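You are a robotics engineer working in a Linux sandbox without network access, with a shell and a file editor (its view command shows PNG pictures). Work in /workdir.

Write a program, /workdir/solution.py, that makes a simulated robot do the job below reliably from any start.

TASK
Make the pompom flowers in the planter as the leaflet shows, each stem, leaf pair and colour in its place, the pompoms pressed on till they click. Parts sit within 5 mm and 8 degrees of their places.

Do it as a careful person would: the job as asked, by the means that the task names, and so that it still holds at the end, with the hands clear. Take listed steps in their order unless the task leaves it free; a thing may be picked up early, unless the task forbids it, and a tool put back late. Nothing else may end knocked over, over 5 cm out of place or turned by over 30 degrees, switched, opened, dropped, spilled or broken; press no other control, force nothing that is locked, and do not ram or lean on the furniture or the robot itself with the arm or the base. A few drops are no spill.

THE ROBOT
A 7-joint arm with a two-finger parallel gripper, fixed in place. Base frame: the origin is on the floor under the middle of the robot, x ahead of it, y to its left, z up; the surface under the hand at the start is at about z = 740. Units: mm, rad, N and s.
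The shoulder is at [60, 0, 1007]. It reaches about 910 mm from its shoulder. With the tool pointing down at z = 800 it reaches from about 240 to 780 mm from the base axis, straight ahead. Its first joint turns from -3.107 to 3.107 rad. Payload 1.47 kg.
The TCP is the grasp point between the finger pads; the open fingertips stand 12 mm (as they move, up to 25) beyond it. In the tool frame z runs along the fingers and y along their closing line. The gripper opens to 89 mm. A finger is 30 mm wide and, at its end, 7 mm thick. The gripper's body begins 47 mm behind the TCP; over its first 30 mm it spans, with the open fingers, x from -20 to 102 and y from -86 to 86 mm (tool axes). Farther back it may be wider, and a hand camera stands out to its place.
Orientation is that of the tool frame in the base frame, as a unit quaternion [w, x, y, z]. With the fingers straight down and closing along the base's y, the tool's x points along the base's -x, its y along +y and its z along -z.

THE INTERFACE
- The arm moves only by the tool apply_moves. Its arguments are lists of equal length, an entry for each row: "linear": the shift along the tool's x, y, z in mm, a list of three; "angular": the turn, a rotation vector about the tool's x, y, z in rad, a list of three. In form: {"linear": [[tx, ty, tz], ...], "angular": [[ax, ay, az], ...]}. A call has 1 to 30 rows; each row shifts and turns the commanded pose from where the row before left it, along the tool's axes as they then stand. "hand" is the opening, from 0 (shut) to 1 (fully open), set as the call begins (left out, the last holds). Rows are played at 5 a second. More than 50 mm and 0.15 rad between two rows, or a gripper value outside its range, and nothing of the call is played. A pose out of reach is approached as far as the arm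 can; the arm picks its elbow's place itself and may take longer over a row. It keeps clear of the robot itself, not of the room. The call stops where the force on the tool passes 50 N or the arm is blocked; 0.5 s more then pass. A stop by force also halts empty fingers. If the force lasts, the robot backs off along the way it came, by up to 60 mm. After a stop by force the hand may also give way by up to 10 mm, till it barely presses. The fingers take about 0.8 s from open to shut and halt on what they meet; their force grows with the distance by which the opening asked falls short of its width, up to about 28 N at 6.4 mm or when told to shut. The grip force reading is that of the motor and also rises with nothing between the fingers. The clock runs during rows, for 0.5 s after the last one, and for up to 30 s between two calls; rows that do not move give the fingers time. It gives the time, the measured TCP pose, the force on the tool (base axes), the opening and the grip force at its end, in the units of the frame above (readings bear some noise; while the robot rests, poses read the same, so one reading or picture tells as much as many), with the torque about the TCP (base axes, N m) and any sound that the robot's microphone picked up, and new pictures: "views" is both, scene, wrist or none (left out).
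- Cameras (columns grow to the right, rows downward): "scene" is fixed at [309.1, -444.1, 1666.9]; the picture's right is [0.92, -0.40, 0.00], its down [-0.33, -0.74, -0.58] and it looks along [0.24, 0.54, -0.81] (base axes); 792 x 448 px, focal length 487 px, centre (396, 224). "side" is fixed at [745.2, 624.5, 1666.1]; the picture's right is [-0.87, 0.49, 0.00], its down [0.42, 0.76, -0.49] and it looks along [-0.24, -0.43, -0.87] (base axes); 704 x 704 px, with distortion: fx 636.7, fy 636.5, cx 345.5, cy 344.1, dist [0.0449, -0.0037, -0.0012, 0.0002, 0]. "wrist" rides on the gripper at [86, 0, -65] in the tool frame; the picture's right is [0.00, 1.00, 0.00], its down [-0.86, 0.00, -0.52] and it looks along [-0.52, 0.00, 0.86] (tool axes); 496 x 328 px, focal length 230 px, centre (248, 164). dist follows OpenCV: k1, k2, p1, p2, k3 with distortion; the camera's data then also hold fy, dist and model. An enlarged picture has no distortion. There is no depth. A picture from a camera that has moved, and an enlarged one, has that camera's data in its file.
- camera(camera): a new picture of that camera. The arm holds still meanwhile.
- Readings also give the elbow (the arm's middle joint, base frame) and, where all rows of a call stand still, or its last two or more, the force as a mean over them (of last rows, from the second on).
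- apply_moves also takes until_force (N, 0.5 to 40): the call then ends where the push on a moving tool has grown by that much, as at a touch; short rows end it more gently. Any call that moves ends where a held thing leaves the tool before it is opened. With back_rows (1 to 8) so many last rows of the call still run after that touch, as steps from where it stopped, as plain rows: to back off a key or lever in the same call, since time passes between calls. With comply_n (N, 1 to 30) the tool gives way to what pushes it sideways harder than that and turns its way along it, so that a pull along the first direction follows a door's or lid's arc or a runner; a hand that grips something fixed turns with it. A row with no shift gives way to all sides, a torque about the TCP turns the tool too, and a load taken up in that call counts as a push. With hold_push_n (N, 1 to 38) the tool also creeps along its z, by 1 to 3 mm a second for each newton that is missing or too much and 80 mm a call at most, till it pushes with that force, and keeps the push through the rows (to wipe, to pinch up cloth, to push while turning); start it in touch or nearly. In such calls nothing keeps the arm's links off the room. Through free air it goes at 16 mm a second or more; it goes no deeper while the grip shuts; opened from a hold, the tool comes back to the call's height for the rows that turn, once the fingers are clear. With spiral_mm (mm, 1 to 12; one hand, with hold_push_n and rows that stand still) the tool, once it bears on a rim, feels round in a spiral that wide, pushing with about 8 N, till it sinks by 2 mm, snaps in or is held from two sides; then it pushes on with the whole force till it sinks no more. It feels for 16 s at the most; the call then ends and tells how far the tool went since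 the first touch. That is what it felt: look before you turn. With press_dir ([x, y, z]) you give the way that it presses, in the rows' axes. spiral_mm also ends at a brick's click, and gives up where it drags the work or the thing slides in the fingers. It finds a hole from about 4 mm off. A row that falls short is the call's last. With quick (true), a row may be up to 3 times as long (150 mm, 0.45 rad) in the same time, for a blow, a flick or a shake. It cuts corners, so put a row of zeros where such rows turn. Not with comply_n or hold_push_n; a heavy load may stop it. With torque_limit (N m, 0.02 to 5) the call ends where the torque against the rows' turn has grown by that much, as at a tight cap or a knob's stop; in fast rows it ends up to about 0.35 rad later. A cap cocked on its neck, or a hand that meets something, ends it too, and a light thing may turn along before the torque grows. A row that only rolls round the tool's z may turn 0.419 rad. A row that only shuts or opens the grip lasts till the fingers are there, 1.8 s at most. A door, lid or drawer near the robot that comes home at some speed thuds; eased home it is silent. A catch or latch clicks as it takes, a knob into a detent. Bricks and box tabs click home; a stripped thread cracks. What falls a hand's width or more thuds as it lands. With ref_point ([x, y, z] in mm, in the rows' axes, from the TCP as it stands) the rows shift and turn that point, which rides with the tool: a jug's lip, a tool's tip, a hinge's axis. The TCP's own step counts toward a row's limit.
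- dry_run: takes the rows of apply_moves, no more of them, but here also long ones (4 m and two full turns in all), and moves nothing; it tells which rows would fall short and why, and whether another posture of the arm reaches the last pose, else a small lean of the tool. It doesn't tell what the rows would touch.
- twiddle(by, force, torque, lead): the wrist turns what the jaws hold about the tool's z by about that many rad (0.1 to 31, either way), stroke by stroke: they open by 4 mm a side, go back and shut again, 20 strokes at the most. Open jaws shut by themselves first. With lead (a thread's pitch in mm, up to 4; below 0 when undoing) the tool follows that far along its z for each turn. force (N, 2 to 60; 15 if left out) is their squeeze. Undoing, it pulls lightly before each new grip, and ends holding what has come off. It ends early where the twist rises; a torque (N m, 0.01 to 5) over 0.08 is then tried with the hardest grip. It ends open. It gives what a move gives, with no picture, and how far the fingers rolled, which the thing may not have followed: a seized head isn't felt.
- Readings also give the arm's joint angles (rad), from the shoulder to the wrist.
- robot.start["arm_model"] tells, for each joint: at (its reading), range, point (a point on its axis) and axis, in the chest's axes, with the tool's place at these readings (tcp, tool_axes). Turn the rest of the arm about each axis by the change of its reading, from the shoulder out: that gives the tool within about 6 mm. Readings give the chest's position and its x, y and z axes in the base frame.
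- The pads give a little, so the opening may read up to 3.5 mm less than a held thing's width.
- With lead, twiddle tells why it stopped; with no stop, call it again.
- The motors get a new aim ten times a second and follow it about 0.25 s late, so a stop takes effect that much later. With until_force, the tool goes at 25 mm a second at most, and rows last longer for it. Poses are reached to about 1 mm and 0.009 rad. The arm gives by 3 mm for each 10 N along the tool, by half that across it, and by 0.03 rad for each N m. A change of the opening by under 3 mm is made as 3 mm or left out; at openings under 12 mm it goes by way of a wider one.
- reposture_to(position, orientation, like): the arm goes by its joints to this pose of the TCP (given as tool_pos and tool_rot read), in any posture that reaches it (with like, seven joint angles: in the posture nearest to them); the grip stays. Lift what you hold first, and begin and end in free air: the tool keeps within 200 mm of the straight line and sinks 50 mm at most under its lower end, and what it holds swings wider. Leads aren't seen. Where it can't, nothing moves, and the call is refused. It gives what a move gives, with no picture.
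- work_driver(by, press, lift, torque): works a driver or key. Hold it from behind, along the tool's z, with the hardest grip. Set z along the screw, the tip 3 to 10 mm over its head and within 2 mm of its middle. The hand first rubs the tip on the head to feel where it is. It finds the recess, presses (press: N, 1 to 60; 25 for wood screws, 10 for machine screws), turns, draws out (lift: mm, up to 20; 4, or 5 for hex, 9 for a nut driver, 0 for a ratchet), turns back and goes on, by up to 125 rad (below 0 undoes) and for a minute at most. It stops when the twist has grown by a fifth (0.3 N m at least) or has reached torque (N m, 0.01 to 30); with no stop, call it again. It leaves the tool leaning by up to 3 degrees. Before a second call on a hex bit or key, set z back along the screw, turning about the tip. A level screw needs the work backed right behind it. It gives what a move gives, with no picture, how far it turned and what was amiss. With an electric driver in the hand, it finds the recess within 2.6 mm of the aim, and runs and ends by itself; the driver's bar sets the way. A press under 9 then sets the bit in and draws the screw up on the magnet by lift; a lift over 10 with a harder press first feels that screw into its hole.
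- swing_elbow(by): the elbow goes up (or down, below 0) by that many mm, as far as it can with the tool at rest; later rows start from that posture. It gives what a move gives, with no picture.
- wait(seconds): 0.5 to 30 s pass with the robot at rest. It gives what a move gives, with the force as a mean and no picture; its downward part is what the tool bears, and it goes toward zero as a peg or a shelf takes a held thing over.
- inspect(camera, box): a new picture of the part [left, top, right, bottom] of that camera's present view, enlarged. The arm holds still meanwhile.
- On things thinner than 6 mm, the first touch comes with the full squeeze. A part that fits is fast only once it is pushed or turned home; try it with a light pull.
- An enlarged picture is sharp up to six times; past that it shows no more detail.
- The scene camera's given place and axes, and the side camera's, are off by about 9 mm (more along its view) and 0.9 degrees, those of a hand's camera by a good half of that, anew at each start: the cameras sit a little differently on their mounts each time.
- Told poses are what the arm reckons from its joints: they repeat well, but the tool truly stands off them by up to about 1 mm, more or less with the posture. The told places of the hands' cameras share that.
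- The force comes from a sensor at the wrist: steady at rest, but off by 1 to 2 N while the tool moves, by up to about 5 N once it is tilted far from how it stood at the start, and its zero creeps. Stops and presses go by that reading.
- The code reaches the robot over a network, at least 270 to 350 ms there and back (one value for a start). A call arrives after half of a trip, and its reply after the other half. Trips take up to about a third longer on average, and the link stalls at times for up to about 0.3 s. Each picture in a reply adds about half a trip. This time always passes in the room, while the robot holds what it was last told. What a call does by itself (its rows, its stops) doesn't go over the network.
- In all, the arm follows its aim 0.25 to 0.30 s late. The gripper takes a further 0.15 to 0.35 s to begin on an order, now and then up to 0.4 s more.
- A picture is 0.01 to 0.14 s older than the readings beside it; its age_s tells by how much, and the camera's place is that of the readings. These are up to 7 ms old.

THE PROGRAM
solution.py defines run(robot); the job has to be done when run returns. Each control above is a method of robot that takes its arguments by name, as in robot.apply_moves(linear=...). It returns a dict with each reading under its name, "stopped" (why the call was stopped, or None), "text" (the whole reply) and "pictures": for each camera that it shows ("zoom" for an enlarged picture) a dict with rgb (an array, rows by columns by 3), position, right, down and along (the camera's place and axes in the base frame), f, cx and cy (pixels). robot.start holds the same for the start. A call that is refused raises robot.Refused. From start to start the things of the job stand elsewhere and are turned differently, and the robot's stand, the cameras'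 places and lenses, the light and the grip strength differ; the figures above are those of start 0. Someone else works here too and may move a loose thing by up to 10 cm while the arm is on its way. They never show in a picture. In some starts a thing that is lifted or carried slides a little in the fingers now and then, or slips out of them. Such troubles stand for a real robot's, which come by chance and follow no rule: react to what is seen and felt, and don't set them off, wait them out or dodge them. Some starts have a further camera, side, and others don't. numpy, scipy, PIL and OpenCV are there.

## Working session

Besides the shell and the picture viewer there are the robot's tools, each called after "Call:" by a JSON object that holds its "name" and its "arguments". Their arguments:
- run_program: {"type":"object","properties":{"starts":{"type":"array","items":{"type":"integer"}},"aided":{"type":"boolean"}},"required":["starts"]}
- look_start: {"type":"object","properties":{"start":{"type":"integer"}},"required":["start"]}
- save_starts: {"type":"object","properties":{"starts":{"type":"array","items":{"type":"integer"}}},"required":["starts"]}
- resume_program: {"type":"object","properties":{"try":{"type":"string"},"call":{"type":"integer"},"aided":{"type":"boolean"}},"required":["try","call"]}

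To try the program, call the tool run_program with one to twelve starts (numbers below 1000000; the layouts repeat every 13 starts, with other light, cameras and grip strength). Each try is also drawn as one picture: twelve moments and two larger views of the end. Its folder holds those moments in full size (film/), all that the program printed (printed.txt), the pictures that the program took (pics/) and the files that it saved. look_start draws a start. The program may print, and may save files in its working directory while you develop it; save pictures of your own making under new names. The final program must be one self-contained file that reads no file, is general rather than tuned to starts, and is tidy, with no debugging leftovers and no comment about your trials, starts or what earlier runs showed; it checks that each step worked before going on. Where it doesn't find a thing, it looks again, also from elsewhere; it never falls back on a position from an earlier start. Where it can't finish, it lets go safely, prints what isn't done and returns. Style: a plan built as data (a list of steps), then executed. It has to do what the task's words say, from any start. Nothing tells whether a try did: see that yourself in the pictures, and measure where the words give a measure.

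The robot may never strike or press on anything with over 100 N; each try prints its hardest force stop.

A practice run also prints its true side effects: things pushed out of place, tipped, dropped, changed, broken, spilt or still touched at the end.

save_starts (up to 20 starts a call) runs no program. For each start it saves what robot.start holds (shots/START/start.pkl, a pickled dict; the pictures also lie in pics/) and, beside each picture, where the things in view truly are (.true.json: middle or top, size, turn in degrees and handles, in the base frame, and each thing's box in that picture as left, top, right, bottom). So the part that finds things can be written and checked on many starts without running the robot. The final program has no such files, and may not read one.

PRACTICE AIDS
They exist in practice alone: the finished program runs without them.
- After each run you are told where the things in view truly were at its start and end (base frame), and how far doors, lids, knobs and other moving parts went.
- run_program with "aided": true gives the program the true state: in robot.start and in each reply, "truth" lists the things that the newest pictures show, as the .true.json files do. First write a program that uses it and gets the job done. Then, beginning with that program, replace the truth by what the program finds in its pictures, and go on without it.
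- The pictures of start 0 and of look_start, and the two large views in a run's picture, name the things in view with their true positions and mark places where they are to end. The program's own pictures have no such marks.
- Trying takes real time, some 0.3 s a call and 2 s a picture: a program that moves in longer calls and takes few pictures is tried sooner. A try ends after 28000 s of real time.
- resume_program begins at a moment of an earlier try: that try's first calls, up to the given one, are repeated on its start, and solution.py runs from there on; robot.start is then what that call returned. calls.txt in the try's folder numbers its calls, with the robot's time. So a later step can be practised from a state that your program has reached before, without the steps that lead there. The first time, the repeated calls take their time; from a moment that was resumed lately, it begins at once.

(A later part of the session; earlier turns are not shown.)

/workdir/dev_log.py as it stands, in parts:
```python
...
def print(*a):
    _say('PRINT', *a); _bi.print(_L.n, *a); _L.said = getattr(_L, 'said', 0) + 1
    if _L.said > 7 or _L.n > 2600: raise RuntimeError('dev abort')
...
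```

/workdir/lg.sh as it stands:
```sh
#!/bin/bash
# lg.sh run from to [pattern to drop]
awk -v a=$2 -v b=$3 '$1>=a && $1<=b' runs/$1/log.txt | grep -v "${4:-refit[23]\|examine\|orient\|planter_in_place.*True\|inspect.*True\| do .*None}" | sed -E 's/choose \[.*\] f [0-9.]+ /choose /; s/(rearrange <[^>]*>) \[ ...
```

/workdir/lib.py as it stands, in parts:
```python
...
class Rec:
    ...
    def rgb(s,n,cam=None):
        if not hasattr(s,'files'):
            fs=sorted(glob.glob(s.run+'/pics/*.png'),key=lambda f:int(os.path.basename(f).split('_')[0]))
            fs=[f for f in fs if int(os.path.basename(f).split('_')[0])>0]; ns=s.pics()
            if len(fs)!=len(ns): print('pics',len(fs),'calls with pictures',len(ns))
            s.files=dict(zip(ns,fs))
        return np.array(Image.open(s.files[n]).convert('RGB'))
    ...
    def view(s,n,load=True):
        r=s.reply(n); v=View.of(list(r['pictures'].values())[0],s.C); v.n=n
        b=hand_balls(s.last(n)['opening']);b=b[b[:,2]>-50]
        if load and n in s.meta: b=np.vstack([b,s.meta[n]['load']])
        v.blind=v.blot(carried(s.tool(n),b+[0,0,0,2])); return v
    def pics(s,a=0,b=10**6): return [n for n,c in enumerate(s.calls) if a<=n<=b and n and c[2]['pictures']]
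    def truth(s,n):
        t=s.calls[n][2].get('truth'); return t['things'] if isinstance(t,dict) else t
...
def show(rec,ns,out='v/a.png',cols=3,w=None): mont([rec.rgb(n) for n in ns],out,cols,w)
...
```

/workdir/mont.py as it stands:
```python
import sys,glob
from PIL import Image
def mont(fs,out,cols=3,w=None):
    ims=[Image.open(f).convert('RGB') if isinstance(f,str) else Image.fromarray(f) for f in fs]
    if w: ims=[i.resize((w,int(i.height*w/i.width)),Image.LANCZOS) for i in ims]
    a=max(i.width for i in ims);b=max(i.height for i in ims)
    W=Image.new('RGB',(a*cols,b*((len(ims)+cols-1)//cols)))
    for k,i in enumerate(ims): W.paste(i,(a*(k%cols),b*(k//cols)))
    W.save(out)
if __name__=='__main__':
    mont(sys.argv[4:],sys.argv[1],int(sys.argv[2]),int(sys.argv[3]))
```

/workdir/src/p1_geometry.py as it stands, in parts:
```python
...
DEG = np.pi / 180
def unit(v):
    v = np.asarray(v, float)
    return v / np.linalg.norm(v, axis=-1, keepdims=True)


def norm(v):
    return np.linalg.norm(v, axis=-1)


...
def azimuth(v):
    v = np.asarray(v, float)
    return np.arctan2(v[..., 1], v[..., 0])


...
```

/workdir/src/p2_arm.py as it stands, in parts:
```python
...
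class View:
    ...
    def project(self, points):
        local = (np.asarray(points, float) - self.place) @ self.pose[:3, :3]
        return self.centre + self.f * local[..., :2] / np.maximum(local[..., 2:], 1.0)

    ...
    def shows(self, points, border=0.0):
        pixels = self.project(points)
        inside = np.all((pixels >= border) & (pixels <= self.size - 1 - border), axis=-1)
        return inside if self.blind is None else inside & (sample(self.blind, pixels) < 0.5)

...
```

```bash
cd /workdir && W=200 ./lg.sh 026_start138 2355 2484 'refit\|examine\|planter_in_place.*True\|inspect\|choose\|touch\|rearrange\|lay_down' | head -30; python - <<'E'
exec(open('lib.py').read())
R=Rec('026_start138')
ns=R.pics(2266,2281)+R.pics(2065,2082)
for n in ns:
    v=R.view(n);c=np.array([553.2,-464.2,761.1] if n>2200 else [375.8,417.3,760.2]);d=v.place-c
    print(n,'az %.0f el %.0f dist %.0f'%(azimuth(d)/DEG,np.arcsin(unit(d)[2])/DEG,norm(d)))
print([t for t in R.truth(2271) if t['name']=='pompom head'])
show(R,ns,cols=5,w=380)
E
```

```text
2358 5263 ! [619.9 -38.2 915.6] F [0.5, 0.9, 0.2] op 42.1 touch
2359 5265 ! [621. -37.5 915.6] F [0.1, 0.9, 0.0] op 42.1 touch
2359 5265 lower [618.7 -38.1 888.3] [0. 0. 1.] 13.70 -> [0.28 True] (from 2354)
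2360 5267 PRINT orange pompom at hole 5: the orange pompom doesn't go on
2364 5288 ! [310.9 377.6 768. ] F [-0.3, 0.6, -0.4] op 42.1 touch
2370 5303 free -> None (from 2360)
2411 5366 check_row -> None (from 2405, cpu 1.1)
2417 5379 survey -> None (from 2370, cpu 5.6)
2417 5379 == advance orange pompom@2 
2433 5434 orient <orange pompom [314.7 376.5 760.3] tilt 41.4 err[ 0.7 -1.5 -0.7] tilt 33> [V2419 V2421 V2423] -> None (from 2423)
2433 5434 locate orange pompom -> <orange pompom [314.7 376.5 760.3] tilt 41.4 err[ 0.7 -1.5 -0.7] tilt 33> (from 2417)
2446 5462 take <orange pompom [314.7 376.5 760.3] tilt 41.4 err[ 0.7 -0.5 -50.7] tilt 33> <grip w40 o58 cost 0.7 at [ 5.2 -0. 30.2] axis [-26. 0. -97.]> -> None (from 2433)
2449 5476 ! [330.6 423.5 771. ] F [-0.2, 1.0, -0.7] op 41.0 touch
2470 5551 orient <orange pompom [328.2 419.7 759.8] tilt 0.0 err[ 1.2 -1.3 -0.2] tilt 0> [V2454 V2456 V2458] -> None (from 2458)
2470 5551 locate orange pompom -> <orange pompom [328.2 419.7 759.8] tilt 0.0 err[ 1.2 -1.3 -0.2] tilt 0> (from 2452, cpu 1.3)
2483 5582 take <orange pompom [328.2 419.7 759.8] tilt 0.0 err[ 0.2 -1.3 -50.2] tilt 0> <grip w40 o58 cost 0.7 at [-0. 0. 26.8] axis [ 0. 0. -100.]> -> None (from 2470)
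2484 5584 ! [327.8 418.7 992.4] F [0.4, 0.7, -1.2] op 0.0 stopped in row 7: the held thing left the tool; the commanded pose is now the measured one heard: thud
2484 5584 PRINT orange pompom at hole 5: stopped on the way: stopped in row 7: the held thing left the tool; the commanded pose is now the measured one
2484 5584 Traceback (most recent call last):
2267 az 90 el 50 dist 375
2269 az 179 el 50 dist 376
2271 az -122 el 79 dist 293
2274 az 180 el 17 dist 190
2278 az 75 el 17 dist 279
2281 az 16 el 25 dist 189
2067 az -30 el 17 dist 279
2070 az 120 el 17 dist 189
2074 az -150 el 17 dist 280
2079 az -90 el 17 dist 279
2082 az 45 el 17 dist 190
[{'name': 'pompom head', 'centre': [483.0, 173.0, 895.0], 'size': [42.0, 42.0, 41.0], 'yaw': -1.0, 'tilt': 0, 'foot_top_z': [875.0, 916.0]}, {'name': 'pompom head', 'centre': [603.0, -271.0, 766.0], 'size': [42.0, 42.0, 41.0], 'yaw': 142.0, 'tilt': 0, 'foot_top_z': [746.0, 787.0]}, {'name': 'pompom head', 'centre': [552.0, 70.0, 862.0], 'size': [42.0, 42.0, 41.0], 'yaw': 60.0, 'tilt': 0, 'foot_top_z': [842.0, 883.0]}, {'name': 'pompom head', 'centre': [374.0, -349.0, 761.0], 'size': [42.0, 42.0, 41.0], 'yaw': 157.0, 'tilt': 90, 'foot_top_z': [732.0, 790.0]}, {'name': 'pompom head', 'centre': [555.0, -463.0, 761.0], 'size': [42.0, 42.0, 41.0], 'yaw': 112.0, 'tilt': 59, 'foot_top_z': [728.0, 793.0]}]
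```

View /workdir/v/a.png

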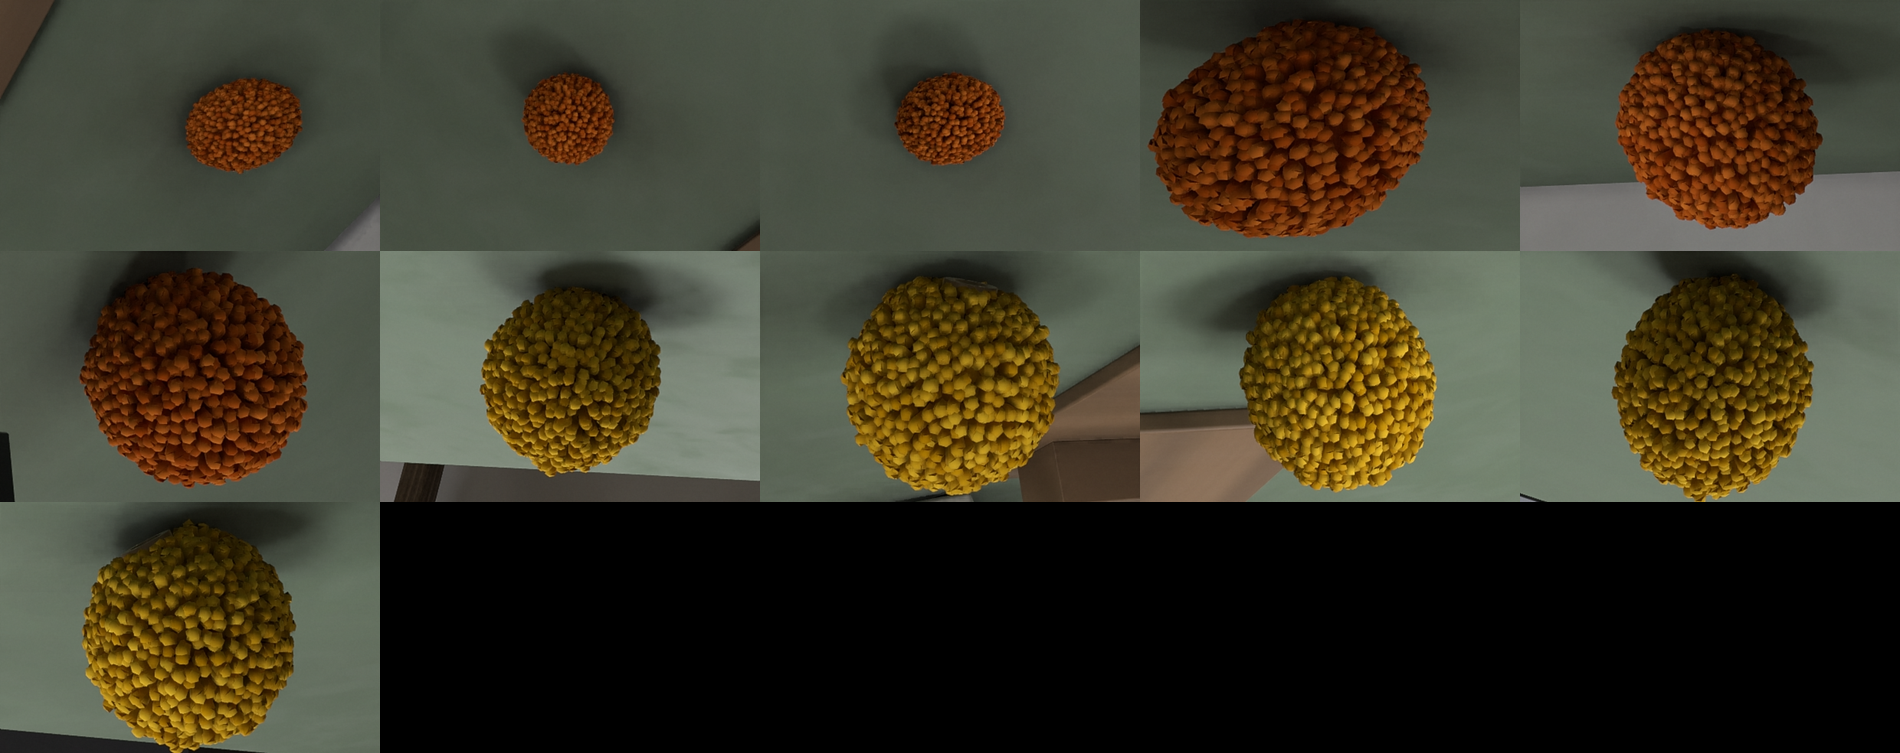

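```bash
cd /workdir && W=210 ./lg.sh 026_start134 520 556 'refit[23]\|examine' | tail -12;  W=210 ./lg.sh 026_start134 940 1160 'refit\|examine\|planter_in_place.*True\|inspect\|choose\|touch\|orient\|rearrange\|lay_down\|take' | head -14; echo; W=210 ./lg.sh 026_start130 0 380 'refit\|examine\|planter_in_place.*True\|inspect\|choose\|touch\|orient\|rearrange\|lay_down' | head -50
```

```text
 521 1127 refit1 share 0.96 len 177 q 0.88 moved [ 0. -1. -0.] turned [ 0. -0. 0.3] <leaf pair [572.4 37.5 748.6] tilt 89.2 yaw -163 err[ 0.4 -0.5 -0.4] tilt 89 dyaw 0.2>
 527 1138 take <leaf pair [572.4 38.5 748.6] tilt 89.2 yaw -163 err[ 1.4 1.5 -50.4] tilt 90 dyaw -0.0> <grip w67 o84 cost 2.8 at [-7. 0. 24.] axis [ 87. 0. -50.]> -> None (from 515)
 531 1165 ! [360.1 342.3 764.2] F [0.2, 1.4, 0.5] op 67.5 touch
 534 1171 lay_down -> None (from 527)
 534 1171 rearrange <leaf pair [572.4 38.5 748.6] tilt 89.2 yaw -163 err[-44.6 192.5 -85.4] tilt 0 dyaw -22.0> -> None (from 515)
 541 1187 locate leaf pair -> <leaf pair [346.4 350.9 750.4] tilt 0.0 yaw 60 err[0.4 0.9 0.4] tilt 0 dyaw 0.4> (from 534)
 541 1187 choose -> <grip w17 o34 cost 0.7 at [-7. -0. 27.] axis [ 0. -0. -100.]> (from 541)
 546 1204 refit1 share 0.99 len 140 q 0.93 moved [0.3 0.2 0. ] turned [-0. 0. 0.2] <leaf pair [346.6 351. 750.5] tilt 0.0 yaw 61 err[0.6 1. 0.5] tilt 0 dyaw 0.6>
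 552 1215 take <leaf pair [346.4 350.9 750.4] tilt 0.0 yaw 60 err[ 0.4 0.9 -50.6] tilt 1 dyaw -0.6> <grip w17 o34 cost 0.7 at [-7. -0. 27.] axis [ 0. -0. -100.]> -> None (from 541)
 553 1217 ! [354. 351.3 976.4] F [-0.4, 0.9, -0.3] op 0.0 stopped in row 7: the held thing left the tool; the commanded pose is now the measured one
 553 1217 PRINT leaf pair at hole 5: row 1 steps farther than a row can; nothing moved
 940 2072 survey -> None (from 900, cpu 4.9)
 940 2072 == advance blue pompom@0 
 946 2086 locate blue pompom -> <blue pompom [ 654.3 -234.6 760.7] tilt 69.5 err[ 0.3 0.4 -0.3] tilt 90> (from 940)
 962 2142 ! [ 340.4 -376.6 765.2] F [-0.1, 0.9, 0.4] op 41.6 touch
 972 2163 locate blue pompom -> <blue pompom [ 338.3 -377.8 760.4] tilt 119.1 err[ 0.3 0.2 -0.6] tilt 120> (from 965)
 986 2200 ! [ 339.3 -388.9 768.2] F [0.1, 0.7, 0.2] op 41.3 touch
 995 2220 locate blue pompom -> <blue pompom [ 335.6 -393.8 759.6] tilt 179.9 err[ 0.6 0.2 -0.4] tilt 180> (from 989)
1010 2256 ! [ 335.1 -395.2 766. ] F [0.2, 1.7, 0.6] op 41.3 touch
1019 2274 locate blue pompom -> <blue pompom [ 335. -394.5 760.3] tilt 179.8 err[1. 0.5 0.3] tilt 180> (from 1013)
1034 2313 ! [ 335.1 -394.6 767.2] F [-0.2, 1.4, 0.2] op 41.3 touch
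1043 2330 locate blue pompom -> <blue pompom [ 335. -394.2 760.2] tilt 179.7 err[ 1. -0.2 0.2] tilt 180> (from 1037)
1058 2370 ! [ 335.2 -394.3 767. ] F [-0.3, 1.6, 0.3] op 40.9 touch
1067 2388 locate blue pompom -> <blue pompom [ 335.7 -394.5 760. ] tilt 179.9 err[0.7 0.5 0. ] tilt 180> (from 1061)
1082 2428 ! [ 335. -395.1 766.9] F [-0.3, 1.4, -0.1] op 40.9 touch

 8 9 free -> None (from 2)
 16 29 survey RAISED Trouble("the planter isn't seen")
 16 29 PRINT short stem at hole 3: the planter isn't seen
 22 37 free -> None (from 16)
 49 94 calibrate [524. 100.8 790. ] -> [525.1 87.4 790. ] (from 32)
 53 105 check_row -> None (from 53)
 83 175 survey -> None (from 22, cpu 9.5)
 83 175 == advance short stem@0 
 89 190 locate short stem -> <short stem [672.9 311.3 790.6] tilt 0.2 err[-1.1 1.3 0.6] tilt 0> (from 83, cpu 1.1)
 100 216 take <short stem [672.9 311.3 790.6] tilt 0.2 err[ -0.1 -0.7 -50.4] tilt 0> <grip w8 o25 cost 2.0 at [ 0. -0. 81.1] axis [ 0. -0. -100.]> -> None (from 89)
 102 220 ! [ 548. 106.5 1026.8] F [-0.2, -0.1, 0.4] op 19.5 heard: thud
 102 220 DROPPED stem [ 548. 106.5 1026.8]
 104 222 PRINT short stem at hole 3: stopped on the way: dropped on purpose
 110 230 free -> None (from 104)
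 138 271 check_row -> None (from 138)
 180 370 survey -> None (from 110, cpu 12.2)
 180 370 == advance short stem@0 
 186 386 locate short stem -> <short stem [603. 88.9 744.9] tilt 90.2 err[-1. 0.9 -0.1] tilt 90> (from 180)
 186 386 drag <short stem [603. 88.9 744.9] tilt 90.2 err[-1. 0.9 -0.1] tilt 90> -> [[591.5 117.4 770.1] [52. 30. 0.]] (from 186)
 191 408 ! [590.9 117.4 774.1] F [0.4, -0.4, 0.7] op 0.0 touch
 199 429 locate short stem -> <short stem [618.5 101.4 745. ] tilt 89.9 err[-0.5 1.4 -0. ] tilt 90> (from 193)
 211 460 take <short stem [618.5 101.4 745. ] tilt 89.9 err[ -0.5 1.4 -49. ] tilt 90> <grip w10 o27 cost 1.5 at [-5. 0. 21.8] axis [100. 0. -0.]> -> None (from 199)
 214 477 ! [300.8 410. 767.1] F [-0.4, -0.4, 0.2] op 9.5 touch
 223 496 locate short stem -> <short stem [335.5 390.1 744.9] tilt 90.1 err[-0.5 1.1 -0.1] tilt 90> (from 217)
 234 520 take <short stem [335.5 390.1 744.9] tilt 90.1 err[ -1.5 0.1 -50.1] tilt 90> <grip w10 o27 cost 1.1 at [-5. 0. 21.8] axis [100. 0. -0.]> -> None (from 223)
 236 527 ! [300.7 410. 765.8] F [-0.2, -0.6, 0.6] op 9.5 touch
 245 544 locate short stem -> <short stem [334.2 391.1 744.9] tilt 90.0 err[-0.8 1.1 -0.1] tilt 90> (from 239)
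 256 568 take <short stem [334.2 391.1 744.9] tilt 90.0 err[ -0.8 0.1 -50.1] tilt 90> <grip w10 o27 cost 1.1 at [-5. 0. 21.8] axis [100. 0. -0.]> -> None (from 245)
 258 575 ! [301.5 409.7 766.8] F [-0.6, -0.5, 0.9] op 10.0 touch
 267 593 locate short stem -> <short stem [335.9 390.4 744.9] tilt 90.1 err[-0.1 1.4 -0.1] tilt 90> (from 261)
 278 618 take <short stem [335.9 390.4 744.9] tilt 90.1 err[ -0.1 0.4 -50.1] tilt 90> <grip w10 o27 cost 1.1 at [-5. 0. 21.8] axis [100. 0. -0.]> -> None (from 267)
 280 625 ! [300.2 409.6 766. ] F [-0.3, -0.5, 0.3] op 9.5 touch
 289 643 locate short stem -> <short stem [334.4 390.4 744.9] tilt 90.0 err[-0.6 0.4 -0.1] tilt 90> (from 283)
 300 668 take <short stem [334.4 390.4 744.9] tilt 90.0 err[ -0.6 0.4 -50.1] tilt 90> <grip w10 o27 cost 1.1 at [-5. 0. 21.8] axis [100. 0. -0.]> -> None (from 289)
 302 675 ! [300.6 409.3 767.1] F [-0.3, -0.3, 0.5] op 10.0 touch
 311 693 locate short stem -> <short stem [334.5 390.5 744.9] tilt 90.1 err[-0.5 0.5 -0.1] tilt 90> (from 305)
 322 718 take <short stem [334.5 390.5 744.9] tilt 90.1 err[ -0.5 0.5 -50.1] tilt 90> <grip w10 o27 cost 1.1 at [-5. 0. 21.8] axis [100. 0. -0.]> -> None (from 311)
 324 724 ! [301.1 409. 767.1] F [-0.5, -0.5, 0.6] op 9.5 touch
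 333 744 locate short stem -> <short stem [335. 390. 744.9] tilt 90.0 err[-0. 1. -0.1] tilt 90> (from 327)
 344 770 take <short stem [335. 390. 744.9] tilt 90.0 err[ -1. 0. -50.1] tilt 90> <grip w10 o27 cost 1.1 at [-5. 0. 21.8] axis [100. 0. -0.]> -> None (from 333)
 346 776 ! [300.4 410. 766.2] F [-0.2, -0.6, 0.6] op 9.5 touch
 355 794 locate short stem -> <short stem [334.7 390.4 744.9] tilt 90.0 err[-0.3 0.4 -0.1] tilt 90> (from 349)
 366 818 take <short stem [334.7 390.4 744.9] tilt 90.0 err[ -1.3 -0.6 -50.1] tilt 90> <grip w10 o27 cost 1.1 at [-5. 0. 21.8] axis [100. 0. -0.]> -> None (from 355)
 368 824 ! [301. 409.3 767.2] F [-0.2, 0.0, 0.6] op 9.5 touch
 371 830 PRINT short stem at hole 3: the short stem can't be stood up
 377 844 free -> None (from 371)
```

```bash
cd /workdir && W=210 ./lg.sh 026_start139 855 930 'refit\|inspect' | head; python - <<'E'
exec(open('lib.py').read())
R=Rec('026_start139')
ims=[]
for n in R.pics(875,1070):
    v=R.view(n);c=np.array([156,-105,760.])
    if v.shows(c) and len(ims)<6:
        im=v.rgb.copy();cv2.circle(im,tuple(int(x) for x in v.project(c)),25,(255,0,0),1);ims.append(im);print(n,v.place,v.f)
R=Rec('026_start130')
ims+=[R.rgb(n) for n in R.pics(9,16)]
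mont(ims,'v/a.png',4,496)
E
```

```text
 865 1980 take <blue pompom [ 632.5 -401.7 766.5] tilt 0.0 err[ 0.5 0.3 -50.5] tilt 0> <grip w40 o58 cost 0.7 at [ 0. 0. 26.8] axis [ 0. -0. -100.]> -> None (from 852)
 867 1986 ! [537.2 -3.4 980.5] F [-0.3, 0.1, 0.6] op 52.4 heard: thud, thud
 867 1986 DROPPED pompom [537.2 -3.4 980.5]
 869 1989 PRINT blue pompom at hole 3: stopped on the way: dropped on purpose
 875 1997 free -> None (from 869)
 916 2066 planter_in_place V916 -> True (from 916)
 916 2066 check_row -> None (from 910)
 922 2080 survey -> None (from 875, cpu 5.5)
 922 2080 == advance leaf pair@1 turn -10.5
884 [ 428.24 -390.78 1124.71] 230.4
888 [ 428.24 -390.78 1124.71] 418.5
951 [ 580.53 -390.89 1123.4 ] 230.4
955 [ 580.43 -390.99 1123.4 ] 418.5
963 [ 582.07  330.48 1126.  ] 230.4
965 [ 582.07  330.48 1126.1 ] 418.5
```

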